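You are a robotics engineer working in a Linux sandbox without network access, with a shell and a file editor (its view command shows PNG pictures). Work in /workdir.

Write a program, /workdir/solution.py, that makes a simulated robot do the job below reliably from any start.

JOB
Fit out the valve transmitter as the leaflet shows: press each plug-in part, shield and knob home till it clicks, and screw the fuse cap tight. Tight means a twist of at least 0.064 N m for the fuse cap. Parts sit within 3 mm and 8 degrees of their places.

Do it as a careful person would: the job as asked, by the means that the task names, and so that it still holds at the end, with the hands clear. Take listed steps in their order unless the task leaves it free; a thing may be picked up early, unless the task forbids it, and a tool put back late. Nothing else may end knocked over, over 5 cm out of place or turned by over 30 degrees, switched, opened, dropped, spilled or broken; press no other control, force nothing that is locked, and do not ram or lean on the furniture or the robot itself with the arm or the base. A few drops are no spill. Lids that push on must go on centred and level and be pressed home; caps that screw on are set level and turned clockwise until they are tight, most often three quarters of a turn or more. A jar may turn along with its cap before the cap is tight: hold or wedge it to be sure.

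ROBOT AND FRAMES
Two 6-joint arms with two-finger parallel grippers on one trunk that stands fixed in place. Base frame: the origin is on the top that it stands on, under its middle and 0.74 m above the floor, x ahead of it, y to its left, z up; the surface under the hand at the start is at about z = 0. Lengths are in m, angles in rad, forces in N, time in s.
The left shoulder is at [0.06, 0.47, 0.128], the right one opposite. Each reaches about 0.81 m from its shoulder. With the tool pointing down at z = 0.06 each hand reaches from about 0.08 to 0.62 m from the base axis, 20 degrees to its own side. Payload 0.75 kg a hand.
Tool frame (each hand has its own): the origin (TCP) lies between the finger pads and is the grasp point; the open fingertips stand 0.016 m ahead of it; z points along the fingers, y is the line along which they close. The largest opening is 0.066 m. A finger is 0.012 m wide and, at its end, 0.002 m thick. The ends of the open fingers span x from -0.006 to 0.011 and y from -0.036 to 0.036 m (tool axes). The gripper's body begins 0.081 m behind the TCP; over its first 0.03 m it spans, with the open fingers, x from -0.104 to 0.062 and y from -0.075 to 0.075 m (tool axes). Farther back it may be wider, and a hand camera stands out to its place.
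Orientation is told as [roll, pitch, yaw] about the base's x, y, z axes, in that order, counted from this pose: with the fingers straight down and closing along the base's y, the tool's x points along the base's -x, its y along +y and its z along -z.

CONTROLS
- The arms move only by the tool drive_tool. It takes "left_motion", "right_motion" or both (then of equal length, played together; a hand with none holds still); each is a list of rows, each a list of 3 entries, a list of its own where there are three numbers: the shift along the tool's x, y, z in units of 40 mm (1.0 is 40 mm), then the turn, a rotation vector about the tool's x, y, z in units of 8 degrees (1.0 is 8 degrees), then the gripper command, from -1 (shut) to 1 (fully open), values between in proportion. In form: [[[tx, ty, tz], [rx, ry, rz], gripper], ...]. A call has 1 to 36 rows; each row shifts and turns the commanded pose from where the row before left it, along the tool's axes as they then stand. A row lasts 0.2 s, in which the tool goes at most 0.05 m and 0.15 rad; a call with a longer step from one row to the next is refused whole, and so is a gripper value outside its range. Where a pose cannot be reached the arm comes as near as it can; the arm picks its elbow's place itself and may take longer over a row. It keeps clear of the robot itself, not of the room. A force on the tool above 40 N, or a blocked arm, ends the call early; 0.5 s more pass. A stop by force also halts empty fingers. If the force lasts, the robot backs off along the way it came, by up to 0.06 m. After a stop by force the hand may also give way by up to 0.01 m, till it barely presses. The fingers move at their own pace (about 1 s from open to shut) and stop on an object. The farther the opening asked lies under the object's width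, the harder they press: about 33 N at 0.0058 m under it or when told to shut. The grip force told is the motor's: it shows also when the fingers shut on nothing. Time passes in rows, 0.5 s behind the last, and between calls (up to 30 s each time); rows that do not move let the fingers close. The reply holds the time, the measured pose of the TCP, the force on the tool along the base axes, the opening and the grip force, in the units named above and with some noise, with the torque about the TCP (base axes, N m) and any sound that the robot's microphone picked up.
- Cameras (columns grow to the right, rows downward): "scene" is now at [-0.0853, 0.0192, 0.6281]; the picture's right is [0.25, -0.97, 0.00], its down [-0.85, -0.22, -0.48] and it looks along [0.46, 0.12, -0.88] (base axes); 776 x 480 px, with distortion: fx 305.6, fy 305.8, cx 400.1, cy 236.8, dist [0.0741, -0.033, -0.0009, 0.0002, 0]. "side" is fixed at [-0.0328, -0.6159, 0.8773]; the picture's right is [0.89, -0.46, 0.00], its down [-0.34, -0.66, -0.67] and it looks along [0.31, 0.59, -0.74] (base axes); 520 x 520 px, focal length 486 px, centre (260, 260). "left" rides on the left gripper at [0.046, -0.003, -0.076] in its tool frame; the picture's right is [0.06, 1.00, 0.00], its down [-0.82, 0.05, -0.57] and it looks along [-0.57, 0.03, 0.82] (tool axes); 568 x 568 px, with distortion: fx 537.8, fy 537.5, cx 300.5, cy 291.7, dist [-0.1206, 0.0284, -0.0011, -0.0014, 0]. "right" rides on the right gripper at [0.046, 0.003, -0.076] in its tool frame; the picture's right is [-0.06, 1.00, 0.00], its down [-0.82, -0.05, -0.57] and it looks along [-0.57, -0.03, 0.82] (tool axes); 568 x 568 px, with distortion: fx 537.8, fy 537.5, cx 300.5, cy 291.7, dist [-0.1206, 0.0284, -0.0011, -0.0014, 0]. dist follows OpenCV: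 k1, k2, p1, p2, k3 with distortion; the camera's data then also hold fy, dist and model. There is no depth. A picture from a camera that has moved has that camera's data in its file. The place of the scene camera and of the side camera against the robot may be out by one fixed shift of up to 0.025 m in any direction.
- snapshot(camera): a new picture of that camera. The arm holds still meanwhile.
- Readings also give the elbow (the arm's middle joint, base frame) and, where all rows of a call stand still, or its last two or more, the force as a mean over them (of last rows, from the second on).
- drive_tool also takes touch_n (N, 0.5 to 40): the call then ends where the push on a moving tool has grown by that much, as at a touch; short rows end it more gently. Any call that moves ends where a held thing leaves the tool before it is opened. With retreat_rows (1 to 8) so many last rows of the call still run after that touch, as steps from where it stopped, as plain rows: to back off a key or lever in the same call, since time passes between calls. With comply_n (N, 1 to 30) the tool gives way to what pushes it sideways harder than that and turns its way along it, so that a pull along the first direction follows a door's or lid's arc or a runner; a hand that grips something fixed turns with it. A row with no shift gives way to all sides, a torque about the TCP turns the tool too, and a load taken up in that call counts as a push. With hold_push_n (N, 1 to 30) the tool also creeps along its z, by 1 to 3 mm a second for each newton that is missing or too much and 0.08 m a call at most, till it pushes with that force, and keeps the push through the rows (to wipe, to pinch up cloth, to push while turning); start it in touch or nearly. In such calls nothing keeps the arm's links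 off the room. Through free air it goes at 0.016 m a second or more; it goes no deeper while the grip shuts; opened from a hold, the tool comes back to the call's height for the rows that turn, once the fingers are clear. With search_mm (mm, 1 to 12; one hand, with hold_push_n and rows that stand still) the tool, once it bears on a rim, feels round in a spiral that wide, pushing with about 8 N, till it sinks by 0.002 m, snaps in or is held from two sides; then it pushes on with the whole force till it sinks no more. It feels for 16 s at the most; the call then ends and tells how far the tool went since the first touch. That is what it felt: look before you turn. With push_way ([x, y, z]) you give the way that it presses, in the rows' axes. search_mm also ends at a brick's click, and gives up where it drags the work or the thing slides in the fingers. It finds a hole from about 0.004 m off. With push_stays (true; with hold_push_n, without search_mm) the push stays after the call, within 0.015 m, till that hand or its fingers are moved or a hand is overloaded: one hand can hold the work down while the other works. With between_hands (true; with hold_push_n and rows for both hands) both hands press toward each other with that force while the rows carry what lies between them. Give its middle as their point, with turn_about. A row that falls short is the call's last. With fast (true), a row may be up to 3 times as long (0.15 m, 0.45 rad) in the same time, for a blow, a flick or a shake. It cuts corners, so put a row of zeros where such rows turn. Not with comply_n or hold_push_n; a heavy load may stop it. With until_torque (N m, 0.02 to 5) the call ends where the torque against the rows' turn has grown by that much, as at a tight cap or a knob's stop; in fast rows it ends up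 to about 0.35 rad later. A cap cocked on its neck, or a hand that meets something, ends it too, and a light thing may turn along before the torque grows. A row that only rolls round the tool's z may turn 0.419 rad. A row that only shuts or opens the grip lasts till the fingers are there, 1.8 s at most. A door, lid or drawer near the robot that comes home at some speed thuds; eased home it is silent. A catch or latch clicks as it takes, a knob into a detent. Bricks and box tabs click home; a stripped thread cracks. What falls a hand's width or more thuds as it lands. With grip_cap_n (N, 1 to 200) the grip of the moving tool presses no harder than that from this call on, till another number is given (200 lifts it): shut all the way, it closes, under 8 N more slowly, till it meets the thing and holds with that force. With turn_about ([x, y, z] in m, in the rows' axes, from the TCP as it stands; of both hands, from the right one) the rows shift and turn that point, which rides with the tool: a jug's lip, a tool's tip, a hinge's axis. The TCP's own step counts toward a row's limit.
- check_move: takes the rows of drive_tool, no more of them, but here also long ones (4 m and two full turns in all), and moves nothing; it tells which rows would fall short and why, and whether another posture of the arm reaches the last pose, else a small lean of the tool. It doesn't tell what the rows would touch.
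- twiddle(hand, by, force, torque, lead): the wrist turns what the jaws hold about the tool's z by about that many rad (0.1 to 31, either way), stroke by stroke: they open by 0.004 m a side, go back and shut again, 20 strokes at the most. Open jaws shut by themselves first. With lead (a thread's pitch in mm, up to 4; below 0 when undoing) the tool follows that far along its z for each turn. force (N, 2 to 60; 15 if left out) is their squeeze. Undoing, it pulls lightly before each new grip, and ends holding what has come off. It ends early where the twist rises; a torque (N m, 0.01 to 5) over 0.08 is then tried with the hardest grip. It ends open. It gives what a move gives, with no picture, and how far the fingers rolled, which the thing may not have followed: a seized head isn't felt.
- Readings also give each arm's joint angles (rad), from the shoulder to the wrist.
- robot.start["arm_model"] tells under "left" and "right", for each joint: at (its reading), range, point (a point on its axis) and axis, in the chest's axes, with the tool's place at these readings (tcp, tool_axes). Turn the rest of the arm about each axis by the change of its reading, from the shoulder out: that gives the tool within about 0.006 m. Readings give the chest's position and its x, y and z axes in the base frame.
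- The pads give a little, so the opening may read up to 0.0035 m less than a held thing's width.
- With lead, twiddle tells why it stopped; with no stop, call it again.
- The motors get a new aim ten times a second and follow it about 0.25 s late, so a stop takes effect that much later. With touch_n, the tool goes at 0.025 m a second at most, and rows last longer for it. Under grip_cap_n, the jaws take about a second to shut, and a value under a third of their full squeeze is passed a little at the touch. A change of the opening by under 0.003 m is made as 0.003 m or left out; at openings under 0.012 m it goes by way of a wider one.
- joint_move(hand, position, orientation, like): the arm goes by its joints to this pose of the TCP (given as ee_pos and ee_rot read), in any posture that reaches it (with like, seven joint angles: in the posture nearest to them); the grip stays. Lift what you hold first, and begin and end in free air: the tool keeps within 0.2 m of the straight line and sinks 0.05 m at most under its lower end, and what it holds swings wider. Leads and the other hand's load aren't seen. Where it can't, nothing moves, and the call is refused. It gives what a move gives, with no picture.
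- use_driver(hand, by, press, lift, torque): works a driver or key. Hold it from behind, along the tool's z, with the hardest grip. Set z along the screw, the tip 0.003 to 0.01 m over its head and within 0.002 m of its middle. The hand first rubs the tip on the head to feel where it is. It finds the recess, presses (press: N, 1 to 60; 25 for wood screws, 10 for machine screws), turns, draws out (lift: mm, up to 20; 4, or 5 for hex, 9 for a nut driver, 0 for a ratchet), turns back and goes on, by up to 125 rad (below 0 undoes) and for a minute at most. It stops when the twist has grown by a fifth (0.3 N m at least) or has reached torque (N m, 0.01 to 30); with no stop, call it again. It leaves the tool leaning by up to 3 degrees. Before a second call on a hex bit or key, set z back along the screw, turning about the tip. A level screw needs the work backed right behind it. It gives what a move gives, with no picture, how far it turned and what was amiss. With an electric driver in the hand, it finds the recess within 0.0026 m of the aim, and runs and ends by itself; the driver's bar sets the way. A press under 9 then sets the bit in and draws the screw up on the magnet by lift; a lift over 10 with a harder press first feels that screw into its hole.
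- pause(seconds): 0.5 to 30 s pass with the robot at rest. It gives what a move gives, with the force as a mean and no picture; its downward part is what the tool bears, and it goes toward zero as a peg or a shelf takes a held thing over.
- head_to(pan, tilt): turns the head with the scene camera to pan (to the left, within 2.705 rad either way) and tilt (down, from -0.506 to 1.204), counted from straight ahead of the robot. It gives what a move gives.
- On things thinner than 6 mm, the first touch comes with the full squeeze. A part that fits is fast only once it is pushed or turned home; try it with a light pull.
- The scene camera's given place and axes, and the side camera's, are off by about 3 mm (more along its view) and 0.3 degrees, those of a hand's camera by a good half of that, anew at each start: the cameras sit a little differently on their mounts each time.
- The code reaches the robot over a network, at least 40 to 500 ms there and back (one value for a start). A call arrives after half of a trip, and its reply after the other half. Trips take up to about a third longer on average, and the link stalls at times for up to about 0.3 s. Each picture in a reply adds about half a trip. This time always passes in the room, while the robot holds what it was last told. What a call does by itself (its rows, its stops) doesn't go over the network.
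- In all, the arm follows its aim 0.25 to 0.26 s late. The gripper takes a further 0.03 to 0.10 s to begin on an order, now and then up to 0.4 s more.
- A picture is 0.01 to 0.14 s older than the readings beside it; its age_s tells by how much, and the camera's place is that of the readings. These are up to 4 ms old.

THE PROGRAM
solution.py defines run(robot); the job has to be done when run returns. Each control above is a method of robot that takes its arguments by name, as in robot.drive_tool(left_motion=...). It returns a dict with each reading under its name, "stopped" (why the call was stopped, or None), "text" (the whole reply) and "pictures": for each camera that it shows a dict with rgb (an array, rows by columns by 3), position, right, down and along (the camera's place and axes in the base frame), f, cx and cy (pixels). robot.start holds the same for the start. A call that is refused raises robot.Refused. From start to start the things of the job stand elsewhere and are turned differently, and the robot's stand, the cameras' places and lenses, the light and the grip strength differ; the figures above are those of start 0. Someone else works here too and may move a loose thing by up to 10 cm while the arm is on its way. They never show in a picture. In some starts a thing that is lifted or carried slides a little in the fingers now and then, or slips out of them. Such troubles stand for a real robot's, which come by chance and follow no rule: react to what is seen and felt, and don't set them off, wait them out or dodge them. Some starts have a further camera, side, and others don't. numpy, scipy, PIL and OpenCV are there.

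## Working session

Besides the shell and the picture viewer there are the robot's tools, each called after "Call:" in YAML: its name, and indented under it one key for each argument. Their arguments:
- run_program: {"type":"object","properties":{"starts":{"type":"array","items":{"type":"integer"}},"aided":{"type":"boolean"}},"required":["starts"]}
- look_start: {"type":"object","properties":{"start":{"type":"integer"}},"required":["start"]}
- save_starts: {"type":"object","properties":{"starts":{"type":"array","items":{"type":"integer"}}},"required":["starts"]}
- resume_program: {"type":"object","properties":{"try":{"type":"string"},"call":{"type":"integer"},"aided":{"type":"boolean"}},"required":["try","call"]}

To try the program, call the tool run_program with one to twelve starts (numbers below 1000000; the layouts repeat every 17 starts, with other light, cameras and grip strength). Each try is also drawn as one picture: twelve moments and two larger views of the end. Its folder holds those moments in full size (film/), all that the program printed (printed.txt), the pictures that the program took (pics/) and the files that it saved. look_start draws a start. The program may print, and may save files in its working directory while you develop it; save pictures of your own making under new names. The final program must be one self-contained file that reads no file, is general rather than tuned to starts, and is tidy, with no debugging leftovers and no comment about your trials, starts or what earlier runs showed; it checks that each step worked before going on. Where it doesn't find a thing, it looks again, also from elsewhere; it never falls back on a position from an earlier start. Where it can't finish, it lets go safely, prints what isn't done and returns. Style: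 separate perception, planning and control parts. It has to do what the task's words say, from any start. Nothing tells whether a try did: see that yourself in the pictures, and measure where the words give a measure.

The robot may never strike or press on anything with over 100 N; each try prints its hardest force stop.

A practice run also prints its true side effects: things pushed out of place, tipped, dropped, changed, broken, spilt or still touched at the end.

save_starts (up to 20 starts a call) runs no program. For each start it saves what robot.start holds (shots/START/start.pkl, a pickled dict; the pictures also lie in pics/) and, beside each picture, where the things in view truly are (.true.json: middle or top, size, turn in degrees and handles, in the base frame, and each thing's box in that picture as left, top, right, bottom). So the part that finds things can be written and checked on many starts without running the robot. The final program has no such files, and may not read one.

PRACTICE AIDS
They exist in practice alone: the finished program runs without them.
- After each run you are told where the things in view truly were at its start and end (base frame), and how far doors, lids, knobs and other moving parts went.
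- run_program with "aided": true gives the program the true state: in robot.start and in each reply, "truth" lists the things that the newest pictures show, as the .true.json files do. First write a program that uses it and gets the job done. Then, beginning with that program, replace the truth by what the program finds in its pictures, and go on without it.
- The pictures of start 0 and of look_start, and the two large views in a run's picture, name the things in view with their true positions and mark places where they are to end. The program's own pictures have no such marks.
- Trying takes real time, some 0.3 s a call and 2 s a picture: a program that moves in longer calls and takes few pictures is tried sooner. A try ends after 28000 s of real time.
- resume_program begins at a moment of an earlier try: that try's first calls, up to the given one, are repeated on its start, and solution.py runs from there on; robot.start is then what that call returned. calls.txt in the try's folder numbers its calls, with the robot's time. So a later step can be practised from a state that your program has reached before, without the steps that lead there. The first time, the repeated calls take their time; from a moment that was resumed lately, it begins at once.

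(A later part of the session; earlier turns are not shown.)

View /workdir/tmp/a.png

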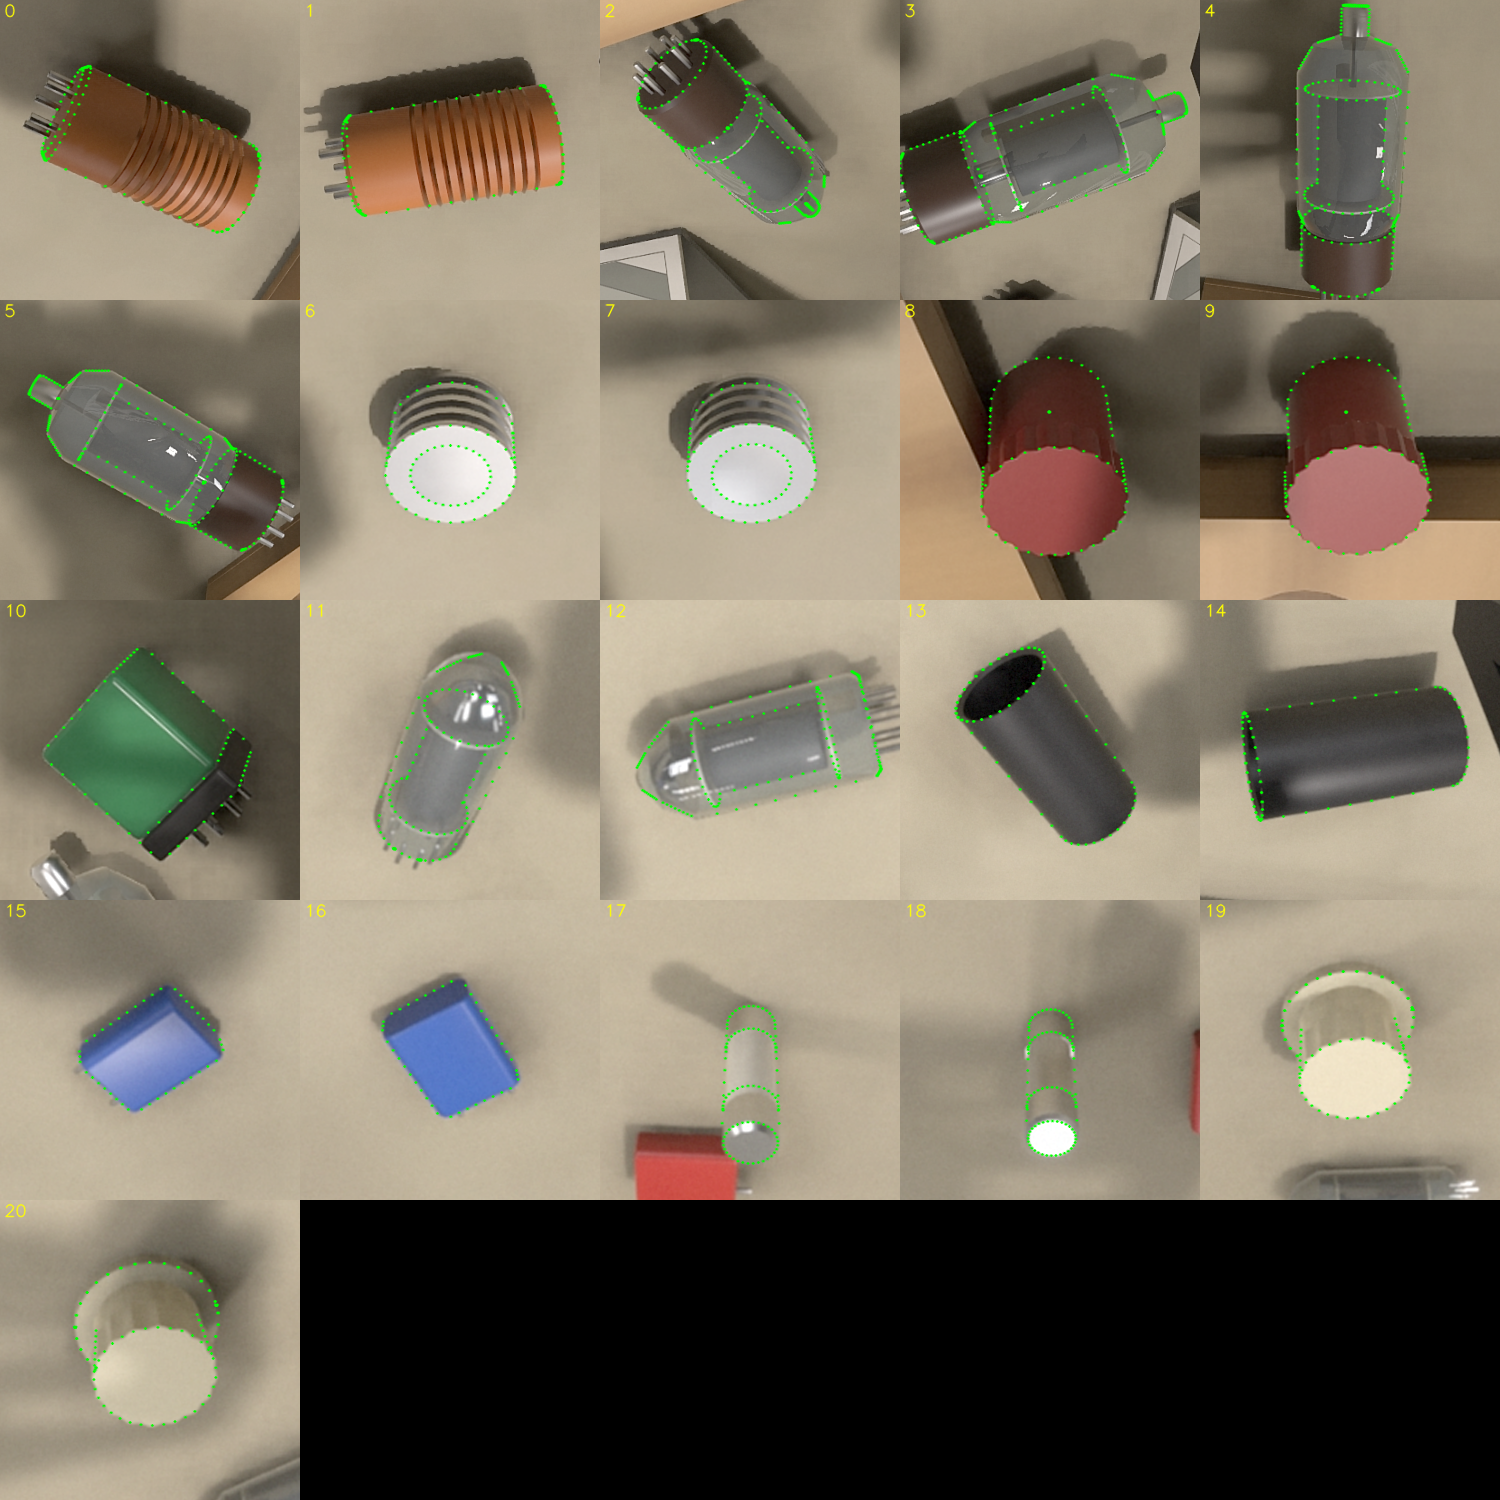

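```bash
cd /workdir; ls -la . dev tmp runs; wc -l dev/*.py
```

```text
.:
total 40
drwxr-xr-x  8 agent agent 4096 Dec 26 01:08 .
drwxr-xr-x 22 root  root  4096 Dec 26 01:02 ..
drwxr-xr-x  3 agent agent 4096 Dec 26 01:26 dev
drwxr-xr-x  2 agent agent 4096 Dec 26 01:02 pics
drwxr-xr-x  9 agent agent 4096 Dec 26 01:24 runs
drwxr-xr-x 19 agent agent 4096 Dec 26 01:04 shots
-rw-r--r--  1 agent agent 1103 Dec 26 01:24 solution.py
drwxr-xr-x  3 agent agent 4096 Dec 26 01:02 start0
drwxr-xr-x  2 agent agent 4096 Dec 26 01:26 tmp

dev:
total 76
drwxr-xr-x 3 agent agent 4096 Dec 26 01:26 .
drwxr-xr-x 8 agent agent 4096 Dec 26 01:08 ..
drwxr-xr-x 2 agent agent 4096 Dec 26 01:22 __pycache__
-rw-r--r-- 1 agent agent 1158 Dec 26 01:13 ba.py
-rw-r--r-- 1 agent agent  747 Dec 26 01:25 cal1.py
-rw-r--r-- 1 agent agent 1901 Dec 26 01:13 chas.py
-rw-r--r-- 1 agent agent 6804 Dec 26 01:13 edge.py
-rw-r--r-- 1 agent agent 4059 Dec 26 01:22 kin.py
-rw-r--r-- 1 agent agent  718 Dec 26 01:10 mont.py
-rw-r--r-- 1 agent agent  537 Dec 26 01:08 rec.py
-rw-r--r-- 1 agent agent  509 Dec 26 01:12 t1.py
-rw-r--r-- 1 agent agent  712 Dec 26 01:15 t2.py
-rw-r--r-- 1 agent agent 1500 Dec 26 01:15 t3.py
-rw-r--r-- 1 agent agent  867 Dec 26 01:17 t4.py
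-rw-r--r-- 1 agent agent  995 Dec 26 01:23 t5.py
-rw-r--r-- 1 agent agent 1319 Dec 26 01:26 t6.py
-rw-r--r-- 1 agent agent 4284 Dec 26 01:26 t7.py

runs:
total 36
drwxr-xr-x 9 agent agent 4096 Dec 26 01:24 .
drwxr-xr-x 8 agent agent 4096 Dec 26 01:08 ..
drwxr-xr-x 3 agent agent 4096 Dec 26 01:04 002_start3
drwxr-xr-x 4 agent agent 4096 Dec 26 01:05 003_start0
drwxr-xr-x 4 agent agent 4096 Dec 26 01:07 004_start0
drwxr-xr-x 4 agent agent 4096 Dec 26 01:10 005_start1
drwxr-xr-x 4 agent agent 4096 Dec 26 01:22 006_start1
drwxr-xr-x 4 agent agent 4096 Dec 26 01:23 007_start1
drwxr-xr-x 4 agent agent 4096 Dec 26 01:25 008_start1

tmp:
total 3356
drwxr-xr-x 2 agent agent    4096 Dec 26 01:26 .
drwxr-xr-x 8 agent agent    4096 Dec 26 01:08 ..
-rw-r--r-- 1 agent agent   12929 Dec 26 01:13 G.pkl
-rw-r--r-- 1 agent agent   12995 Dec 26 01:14 G2.pkl
-rw-r--r-- 1 agent agent   12654 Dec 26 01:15 G3.pkl
-rw-r--r-- 1 agent agent   11642 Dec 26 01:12 Ms.pkl
-rw-r--r-- 1 agent agent 2157305 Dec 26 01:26 a.png
-rw-r--r-- 1 agent agent 1192747 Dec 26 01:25 b.png
-rw-r--r-- 1 agent agent   11490 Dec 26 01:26 parts.pkl
   18 dev/ba.py
    8 dev/cal1.py
   24 dev/chas.py
  109 dev/edge.py
   70 dev/kin.py
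   11 dev/mont.py
   14 dev/rec.py
   11 dev/t1.py
   12 dev/t2.py
   26 dev/t3.py
   15 dev/t4.py
   17 dev/t5.py
   18 dev/t6.py
   55 dev/t7.py
  408 total
```

```bash
cd /workdir; cat dev/kin.py; cat dev/edge.py; cat dev/chas.py
```

```text
import numpy as np
from scipy.spatial.transform import Rotation as Rot
DOWN=np.diag([-1.,1,-1])
SH={'left':np.array([0.06,0.47,0.128]),'right':np.array([0.06,-0.47,0.128])}
SIGN={'left':np.array([-1,1,1,-1,1,-1.]),'right':np.ones(6)}
LO=np.array([-3.05433,-1.81514,0.03491,-3.05433,-1.8326,-3.05433]);HI=np.array([3.05433,1.22173,3.10669,3.05433,2.19911,3.05433])
FL=np.array([[0,0,1.],[0,1,0],[-1,0,0]])
def rx(a):c,s=np.cos(a),np.sin(a);return np.array([[1,0,0],[0,c,-s],[0,s,c]])
def ry(a):c,s=np.cos(a),np.sin(a);return np.array([[c,0,s],[0,1,0],[-s,0,c]])
def rz(a):c,s=np.cos(a),np.sin(a);return np.array([[c,-s,0],[s,c,0],[0,0,1]])
def pose(R,p):
    T=np.eye(4);T[:3,:3]=R;T[:3,3]=p;return T
def inv(T): return pose(T[:3,:3].T,-T[:3,:3].T@T[:3,3])
def fk(h,q):
    R=rz(q[0])@ry(q[1]);e=SH[h]+R@[0.06,0,0.3];R=R@ry(q[2]-np.pi/2);w=e+R@[0.3,0,0]
    R=R@rx(q[3])@ry(q[4])@rx(q[5]);return pose(R@FL,w+R@[0.2,0,0])
def ik(h,T,flip=False):
    w=T[:3,3]-0.2*T[:3,2]-SH[h];q0=np.arctan2(w[1],w[0]);r=np.hypot(w[0],w[1]);d=np.hypot(r,w[2])
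    a=np.hypot(0.06,0.3);b=0.3;off=np.arctan2(0.06,0.3)
    if d>a+b-1e-4 or d<0.05:return None
    el=np.arctan2(w[2],r)+np.arccos((a*a+d*d-b*b)/(2*a*d));q1=np.pi/2-el-off
    inner=np.arccos((a*a+b*b-d*d)/(2*a*b));q2=np.pi-inner+off
    R=(rz(q0)@ry(q1+q2-np.pi/2)).T@T[:3,:3]@FL.T
    s=-1 if flip else 1
    q4=s*np.arccos(np.clip(R[0,0],-1,1));q3=np.arctan2(s*R[1,0],-s*R[2,0]);q5=np.arctan2(s*R[0,1],s*R[0,2])
    q=np.array([q0,q1,q2,q3,q4,q5])
    return q if (q>LO).all() and (q<HI).all() else None
def joints(r,h): return np.array(r[h+'_joint angles'])[[0,1,3,4,5,6]]*SIGN[h]
def rpose(r,h): return pose(Rot.from_euler('xyz',r[h+'_ee_rot']).as_matrix()@DOWN,r[h+'_ee_pos'])
def jmove(robot,h,T,q=None):
    if q is None:q=ik(h,T)
    l=list(q*SIGN[h]);l.insert(2,0.)
    return robot.joint_move(hand=h,position=[float(x) for x in T[:3,3]],orientation=[float(x) for x in Rot.from_matrix(T[:3,:3]@DOWN).as_euler('xyz')],like=[float(x) for x in l])
def toolR(az,tilt,roll=0): return rz(az)@ry(-tilt)@DOWN@rz(roll)
def campose(p): return pose(np.array([p['right'],p['down'],p['along']]).T,p['position'])
import cv2
class Cam:
    def __init__(s,p):
        s.rgb=p['rgb'];s.T=campose(p);s.K=np.array([[p['f'],0,p['cx']],[0,p.get('fy',p['f']),p['cy']],[0,0,1]]);s.dist=np.array(p.get('dist',np.zeros(5)),float)
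        u,_,v=np.linalg.svd(s.T[:3,:3]);s.T[:3,:3]=u@v
    def pix(s,P):
        x=P[...,0]/P[...,2];y=P[...,1]/P[...,2];r=x*x+y*y;k1,k2,p1,p2,k3=s.dist;g=1+r*(k1+r*(k2+r*k3))
        return np.stack([(x*g+2*p1*x*y+p2*(r+2*x*x))*s.K[0,0]+s.K[0,2],(y*g+p1*(r+2*y*y)+2*p2*x*y)*s.K[1,1]+s.K[1,2]],-1)
    def proj(s,P,T=None):
        T=s.T if T is None else T
        return s.pix((P-T[:3,3])@T[:3,:3])
    def rays(s,uv):
        n=cv2.undistortPointsIter(np.array(uv,float).reshape(-1,1,2),s.K,s.dist,None,None,(3,20,1e-9)).reshape(-1,2)
        return np.c_[n,np.ones(len(n))]
    def onplane(s,uv,z,T=None):
        T=s.T if T is None else T
        d=s.rays(uv)@T[:3,:3].T;return T[:3,3]+d*((z-T[2,3])/d[:,2])[:,None]
def load(run):
    import pickle,glob
    L=pickle.load(open(glob.glob(f'/workdir/runs/{run:03d}_*/log.pkl')[0],'rb'));out=[];last=None
    for n,k,r in L:
        if 'time' in r:last=r
        if n=='snapshot':
            c=Cam(r['pictures'][k['camera']]);c.name=k['camera'];c.state=last;c.truth=r.get('truth');out.append(c)
    return out
def grav(q):
    R1=rz(q[0])@ry(q[1]);e=R1@[0.06,0,0.3];R2=R1@ry(q[2]-np.pi/2);w=e+R2@[0.3,0,0];R3=R2@rx(q[3])@ry(q[4]);R4=R3@rx(q[5])
    ms=[(0.79,R1@[0.02,0,0.2],1),(0.85,e+R2@[0.2,0,0],2),(0.75,w+R4@[0.095,0,0.008],5)]
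    ax=[np.array([0,0,1.]),R1[:,1],R2[:,1],R2[:,0],R3[:,1],R3[:,0]];pt=[np.zeros(3),np.zeros(3),e,w,w,w]
    return np.array([sum(np.cross(p-pt[j],[0,0,-9.81*m])@ax[j] for m,p,k in ms if k>=j) for j in range(6)])
def rows(T0,Ts,g):
    out=[]
    for T in Ts:
        d=inv(T0)@T;out.append([list(map(float,d[:3,3]/0.04)),list(map(float,Rot.from_matrix(d[:3,:3]).as_rotvec()/np.radians(8))),g]);T0=T
    return out
from kin import *
class Shape:
    def __init__(s):
        s.P=[];s.D=[];s.walls=[];s.tubes=[];s.boxes=[];s.tags=[];s.bev=[]
    def circle(s,x,y,z,r,n=None,tag=''):
        n=n or 24;a=(np.arange(n)+0.5)*2*np.pi/n
        s.P.append(np.c_[x+r*np.cos(a),y+r*np.sin(a),np.full(n,z)]);s.D.append(np.c_[-np.sin(a),np.cos(a),np.zeros(n)]);s.tags+=[tag]*n
    def line(s,a,b,n,tag=''):
        a=np.array(a,float);b=np.array(b,float);t=(np.arange(n)+1)/(n+1)
        s.P.append(a+t[:,None]*(b-a));s.D.append(np.tile((b-a)/np.linalg.norm(b-a),(n,1)));s.tags+=[tag]*n
    def rect(s,x,y,z,hx,hy,nx,ny,tag=''):
        for g in(-1,1):
            s.line((x-hx,y+g*hy,z),(x+hx,y+g*hy,z),nx,tag);s.line((x+g*hx,y-hy,z),(x+g*hx,y+hy,z),ny,tag)
    def wall(s,x,y,z0,r0,z1,r1,n):
        for t in (np.arange(n)+1)/(n+1): s.walls.append((x,y,z0+t*(z1-z0),r0+t*(r1-r0),(r1-r0)/(z1-z0)))
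    def block(s,lo,hi,r,ns,skip=()):
        lo=np.array(lo);hi=np.array(hi);E=np.eye(3);s.boxes.append(np.c_[lo+0.3*r,hi-0.3*r].ravel())
        for k in range(3):
            i,j=(k+1)%3,(k+2)%3
            for a in(-1,1):
                for b in(-1,1):
                    for t in (np.arange(ns[k])+1)/(ns[k]+1):
                        p=(lo+hi)/2+(a*E[i]+b*E[j])*((hi-lo)/2-r);p[k]=lo[k]+t*(hi[k]-lo[k]);s.bev.append(np.r_[p,E[k],a*E[i],b*E[j],r])
    def done(s):
        s.bev=np.array(s.bev).reshape(-1,13)
        s.P=np.vstack(s.P);s.D=np.vstack(s.D);s.walls=np.array(s.walls).reshape(-1,5);s.tubes=np.array(s.tubes).reshape(-1,6);s.boxes=np.array(s.boxes).reshape(-1,6);return s
    def samples(s,eye):
        P=[s.P];D=[s.D]
        if len(s.walls):
            x,y,z,r,k=s.walls.T;dx=eye[0]-x;dy=eye[1]-y;d=np.hypot(dx,dy);c=(r+k*(eye[2]-z))/d
            a0=np.arctan2(dy,dx);da=np.arccos(np.clip(c,-1,1))
            for g in(-1,1):
                a=a0+g*da;P.append(np.c_[x+r*np.cos(a),y+r*np.sin(a),z]);D.append(np.c_[k*np.cos(a),k*np.sin(a),np.ones(len(a))])
        if len(s.bev):
            p,d,a,b,r=np.split(s.bev,[3,6,9,12],1);n=np.cross(d,eye-p);n/=np.linalg.norm(n,axis=1)[:,None];n*=np.sign((n*(a+b)).sum(1))[:,None]
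            ok=((n*a).sum(1)>0)&((n*b).sum(1)>0);P.append(np.where(ok[:,None],p+r*n,eye));D.append(d)
        return np.vstack(P),np.vstack(D)
    def hides(s,P,eye,e=0.00015):
        d=eye-P;d=np.where(np.abs(d)<1e-9,1e-9,d);out=np.zeros(len(P),bool)
        if len(s.tubes):
            x,y,z0,z1,ri,ro=s.tubes.T
            ta=(z0+e-P[:,2:])/d[:,2:];tb=(z1-e-P[:,2:])/d[:,2:]
            t0=np.maximum(np.minimum(ta,tb),0);t1=np.minimum(np.maximum(ta,tb),1)
            px=P[:,:1]-x;py=P[:,1:2]-y;dx=d[:,:1];dy=d[:,1:2]
            tm=np.clip(-(px*dx+py*dy)/(dx*dx+dy*dy),t0,t1);rad=lambda t:np.hypot(px+t*dx,py+t*dy)
            out|=((t1>t0)&(rad(tm)<ro-e)&(np.maximum(rad(t0),rad(t1))>ri+e)).any(1)
        if len(s.boxes):
            ta=(s.boxes[:,0::2]+e-P[:,None])/d[:,None];tb=(s.boxes[:,1::2]-e-P[:,None])/d[:,None]
            out|=(np.maximum(np.minimum(ta,tb).max(2),0)<np.minimum(np.maximum(ta,tb).min(2),1)).any(1)
        return out
def feat(c):
    if not hasattr(c,'f'): c.f=cv2.GaussianBlur(np.sqrt(c.rgb.astype('f4')+6)*16,(0,0),0.8)
    return c.f
def project(c,M,P,D):
    Q=P@M[:3,:3].T+M[:3,3];uv=c.pix(Q);t=c.pix(Q+1e-4*D@M[:3,:3].T)-uv;t/=np.linalg.norm(t,axis=1)[:,None]+1e-12
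    return Q,uv,t
def visible(c,M,shape,mask=None):
    eye=inv(M)[:3,3];P,D=shape.samples(eye);P=P+1e-7;Q,uv,t=project(c,M,P,D);H,W=c.rgb.shape[:2]
    ok=(Q[:,2]>0.02)&(np.hypot(Q[:,0],Q[:,1])<1.6*Q[:,2])&(uv>3).all(1)&(uv[:,0]<W-4)&(uv[:,1]<H-4)
    ok[ok]=~shape.hides(P[ok],eye)
    if mask is not None: ok[ok]=~mask[uv[ok,1].astype(int),uv[ok,0].astype(int)]
    return P,D,ok
def profile(c,uv,t,R):
    n=np.c_[-t[:,1],t[:,0]];s=np.arange(-R-1,R+2);g=0
    for k in(-1.5,0,1.5):
        q=((uv+k*t)[:,None]+s[None,:,None]*n[:,None]).astype('f4')
        g=g+cv2.remap(feat(c),q[...,0],q[...,1],cv2.INTER_LINEAR,borderMode=cv2.BORDER_REPLICATE)/3
    g=np.linalg.norm(g[:,2:]-g[:,:-2],axis=2)/2/1.732
    a,b,d=g[:,:-2],g[:,1:-1],g[:,2:]
    pk=(b>a)&(b>=d)&(b>1.0);off=np.arange(-R+1,R)+np.where(pk,0.5*(a-d)/np.minimum(a-2*b+d,-1e-6),0)
    return n,off,np.where(pk,b/(b+4),0)
def jac(c,Q,n):
    z=Q[:,2];f=c.K[0,0];g=np.c_[n*f/z[:,None],-f*(n*Q[:,:2]).sum(1)/z**2]
    return np.c_[g,np.cross(Q,g)]
def expo(x): return pose(Rot.from_rotvec(x[3:]).as_matrix(),x[:3])
def logo(T): return np.r_[T[:3,3],Rot.from_matrix(T[:3,:3]).as_rotvec()]
def fit(c,M,shape,mask=None,sigmas=(4,3,2,1.5,1,0.8,0.7),prior=(0.02,0.1)):
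    M0=M;Pi=np.diag([prior[0]**-2]*3+[prior[1]**-2]*3)
    for sg in sigmas:
        P,D,ok=visible(c,M,shape,mask);P=P[ok];D=D[ok]
        if len(P)<10:return M,0,0
        Q,uv,t=project(c,M,P,D);n,off,st=profile(c,uv,t,int(3*sg+2));J=jac(c,Q,n);x=np.zeros(6);x0=logo(M@inv(M0))
        for it in range(6):
            r=off-(J@x)[:,None];w=st*np.exp(-0.5*(r/sg)**2);sw=w.sum(1);W=sw/(sw+0.08);m=(w*off).sum(1)/(sw+1e-9)
            A=J.T@(J*W[:,None])/sg**2/4;x=np.linalg.solve(A+Pi,J.T@(W*m)/sg**2/4-Pi@x0)
        M=expo(x)@M
    return M,W.mean(),len(P)
def coarse(c,M,shape,mask=None,R=70,rolls=(-.06,-.03,0,.03,.06),scales=(0.95,1,1.05)):
    f=cv2.resize(feat(c),None,fx=0.5,fy=0.5,interpolation=cv2.INTER_AREA);gx=cv2.Sobel(f,-1,1,0)/8;gy=cv2.Sobel(f,-1,0,1)/8;maps=[];r=R//2
    for a in np.arange(8)*np.pi/8:
        al=np.linalg.norm(-gx*np.sin(a)+gy*np.cos(a),axis=2);ac=np.linalg.norm(gx*np.cos(a)+gy*np.sin(a),axis=2);g=np.maximum(al-1.5*ac,0);g=g/(g+10)
        if mask is not None:g[cv2.resize(mask.astype('u1'),g.shape[::-1])>0]=0.15
        g=cv2.GaussianBlur(g,(0,0),1.0);maps.append(cv2.copyMakeBorder(g,r,r,r,r,cv2.BORDER_CONSTANT,value=0.15))
    best=(-1,);P,D,ok=visible(c,M,shape);P=P[ok];D=D[ok]
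    for ro in rolls:
        for sc in scales:
            Mx=expo(np.array([0,0,M[2,3]*(1/sc-1),0,0,ro]))@M;Q,uv,t=project(c,Mx,P,D);k=np.round(np.arctan2(t[:,1],t[:,0])/np.pi*8).astype(int)%8
            u=np.clip(np.round(uv/2-0.25).astype(int),0,[f.shape[1]-1,f.shape[0]-1]);S=0
            for (x,y),kk in zip(u,k):S=S+maps[kk][y:y+2*r+1,x:x+2*r+1]
            j=np.unravel_index(S.argmax(),S.shape)
            if S[j]>best[0]:best=(S[j],Mx,(np.array(j[::-1])-r)*2,uv)
    _,Mx,d,uv=best;Q=P@Mx[:3,:3].T+Mx[:3,3];Q2=c.rays(uv+d)*Q[:,2:]
    ok,rv,tv=cv2.solvePnP(Q,uv+d,c.K,c.dist,np.zeros(3),np.zeros(3),True)
    return expo(np.r_[tv.ravel(),rv.ravel()])@Mx
def draw(c,M,shape,mask=None,sc=1,im=None,col=(0,255,0)):
    if im is None: im=cv2.resize((255*(c.rgb/255)**0.7).astype('u1'),None,fx=sc,fy=sc,interpolation=cv2.INTER_CUBIC)
    P,D,ok=visible(c,M,shape,mask);Q,uv,t=project(c,M,P[ok],D[ok])
    for u in uv:cv2.circle(im,tuple(np.round(((u+0.5)*sc-0.5)*16).astype(int)),12,col,-1,cv2.LINE_AA,4)
    return im
from edge import *
G0=dict(hx=100,hy=156,x0=-2,y0=-2,ox=56,o1=16,o2=-56,cx=57,cy=-122,oro=22,ori=17,oh=18,cro=20,cri=15.5,ch=18,sx=-10,s1=16,s2=-47,s3=-109,sro=14,sri=11,sh=14,
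 rx=-16,ry=73,rho=18,rhi=14.5,rh=10,fx=-16,fy=130,fro=9,fri=5.5,fh=26,kx=-70,k1=121,k2=68,k3=15,kox=9,koy=14,kix=5,kiy=10,kh=8,nx=-68,n1=-56,n2=-122,nr=3,nh=12,tx=55,ty=101,thx=23,thy=40,th=62,cf=1.3,H=40)
def chassis(G):
    g=type('g',(),{k:v/1000 for k,v in G.items()});s=Shape()
    s.block((g.x0-g.hx,g.y0-g.hy,-g.H),(g.x0+g.hx,g.y0+g.hy,0),g.rb,(24,36,3))
    def ring(x,y,ro,ri,h,n):
        s.circle(x,y,h,ro,n);s.circle(x,y,h-g.cf,ri,n);s.circle(x,y,0,ro,n);s.circle(x,y,0,ri,n);s.wall(x,y,0,ro,h,ro,3);s.tubes+=[(x,y,0,h-g.cf,ri,ro),(x,y,0,h,ri+g.cf,ro)]
    for y in(g.o1,g.o2):ring(g.ox,y,g.oro,g.ori,g.oh,32)
    ring(g.cx,g.cy,g.cro,g.cri,g.ch,32)
    for y in(g.s1,g.s2,g.s3):ring(g.sx,y,g.sro,g.sri,g.sh,24)
    ring(g.fx,g.fy,g.fro,g.fri,g.fh,16)
    def frame(x,y,ox,oy,ix,iy,h,nx,ny):
        s.rect(x,y,h,ox,oy,nx,ny);s.rect(x,y,0,ox,oy,nx,ny);s.rect(x,y,0,ix,iy,nx,ny);s.rect(x,y,h-g.cf,ix,iy,nx,ny)
        for e,hh in((0,h-g.cf),(g.cf,h)):
            s.boxes+=[(x-ox,x-ix-e,y-oy,y+oy,0,hh),(x+ix+e,x+ox,y-oy,y+oy,0,hh),(x-ox,x+ox,y-oy,y-iy-e,0,hh),(x-ox,x+ox,y+iy+e,y+oy,0,hh)]
    frame(g.rx,g.ry,g.rho,g.rho,g.rhi,g.rhi,g.rh,6,6)
    for y in(g.k1,g.k2,g.k3):frame(g.kx,y,g.kox,g.koy,g.kix,g.kiy,g.kh,3,5)
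    for y in(g.n1,g.n2):s.circle(g.nx,y,g.nh,g.nr,8);s.wall(g.nx,y,0.003,g.nr,g.nh,g.nr,3);s.tubes.append((g.nx,y,0,g.nh,0,g.nr))
    s.block((g.tx-g.thx,g.ty-g.thy,-0.002),(g.tx+g.thx,g.ty+g.thy,g.th),g.trb,(8,12,10));s.boxes.append((g.tx-0.034,g.tx+0.034,g.ty-0.027,g.ty+0.027,0.01,0.05))
    return s.done()
def fmask(C):
    m=np.median([c.rgb.mean(2) for c in C],axis=0);sd=np.percentile([c.rgb.mean(2) for c in C],85,axis=0)
    return cv2.dilate((sd<70).astype('u1'),np.ones((9,9)))>0
```

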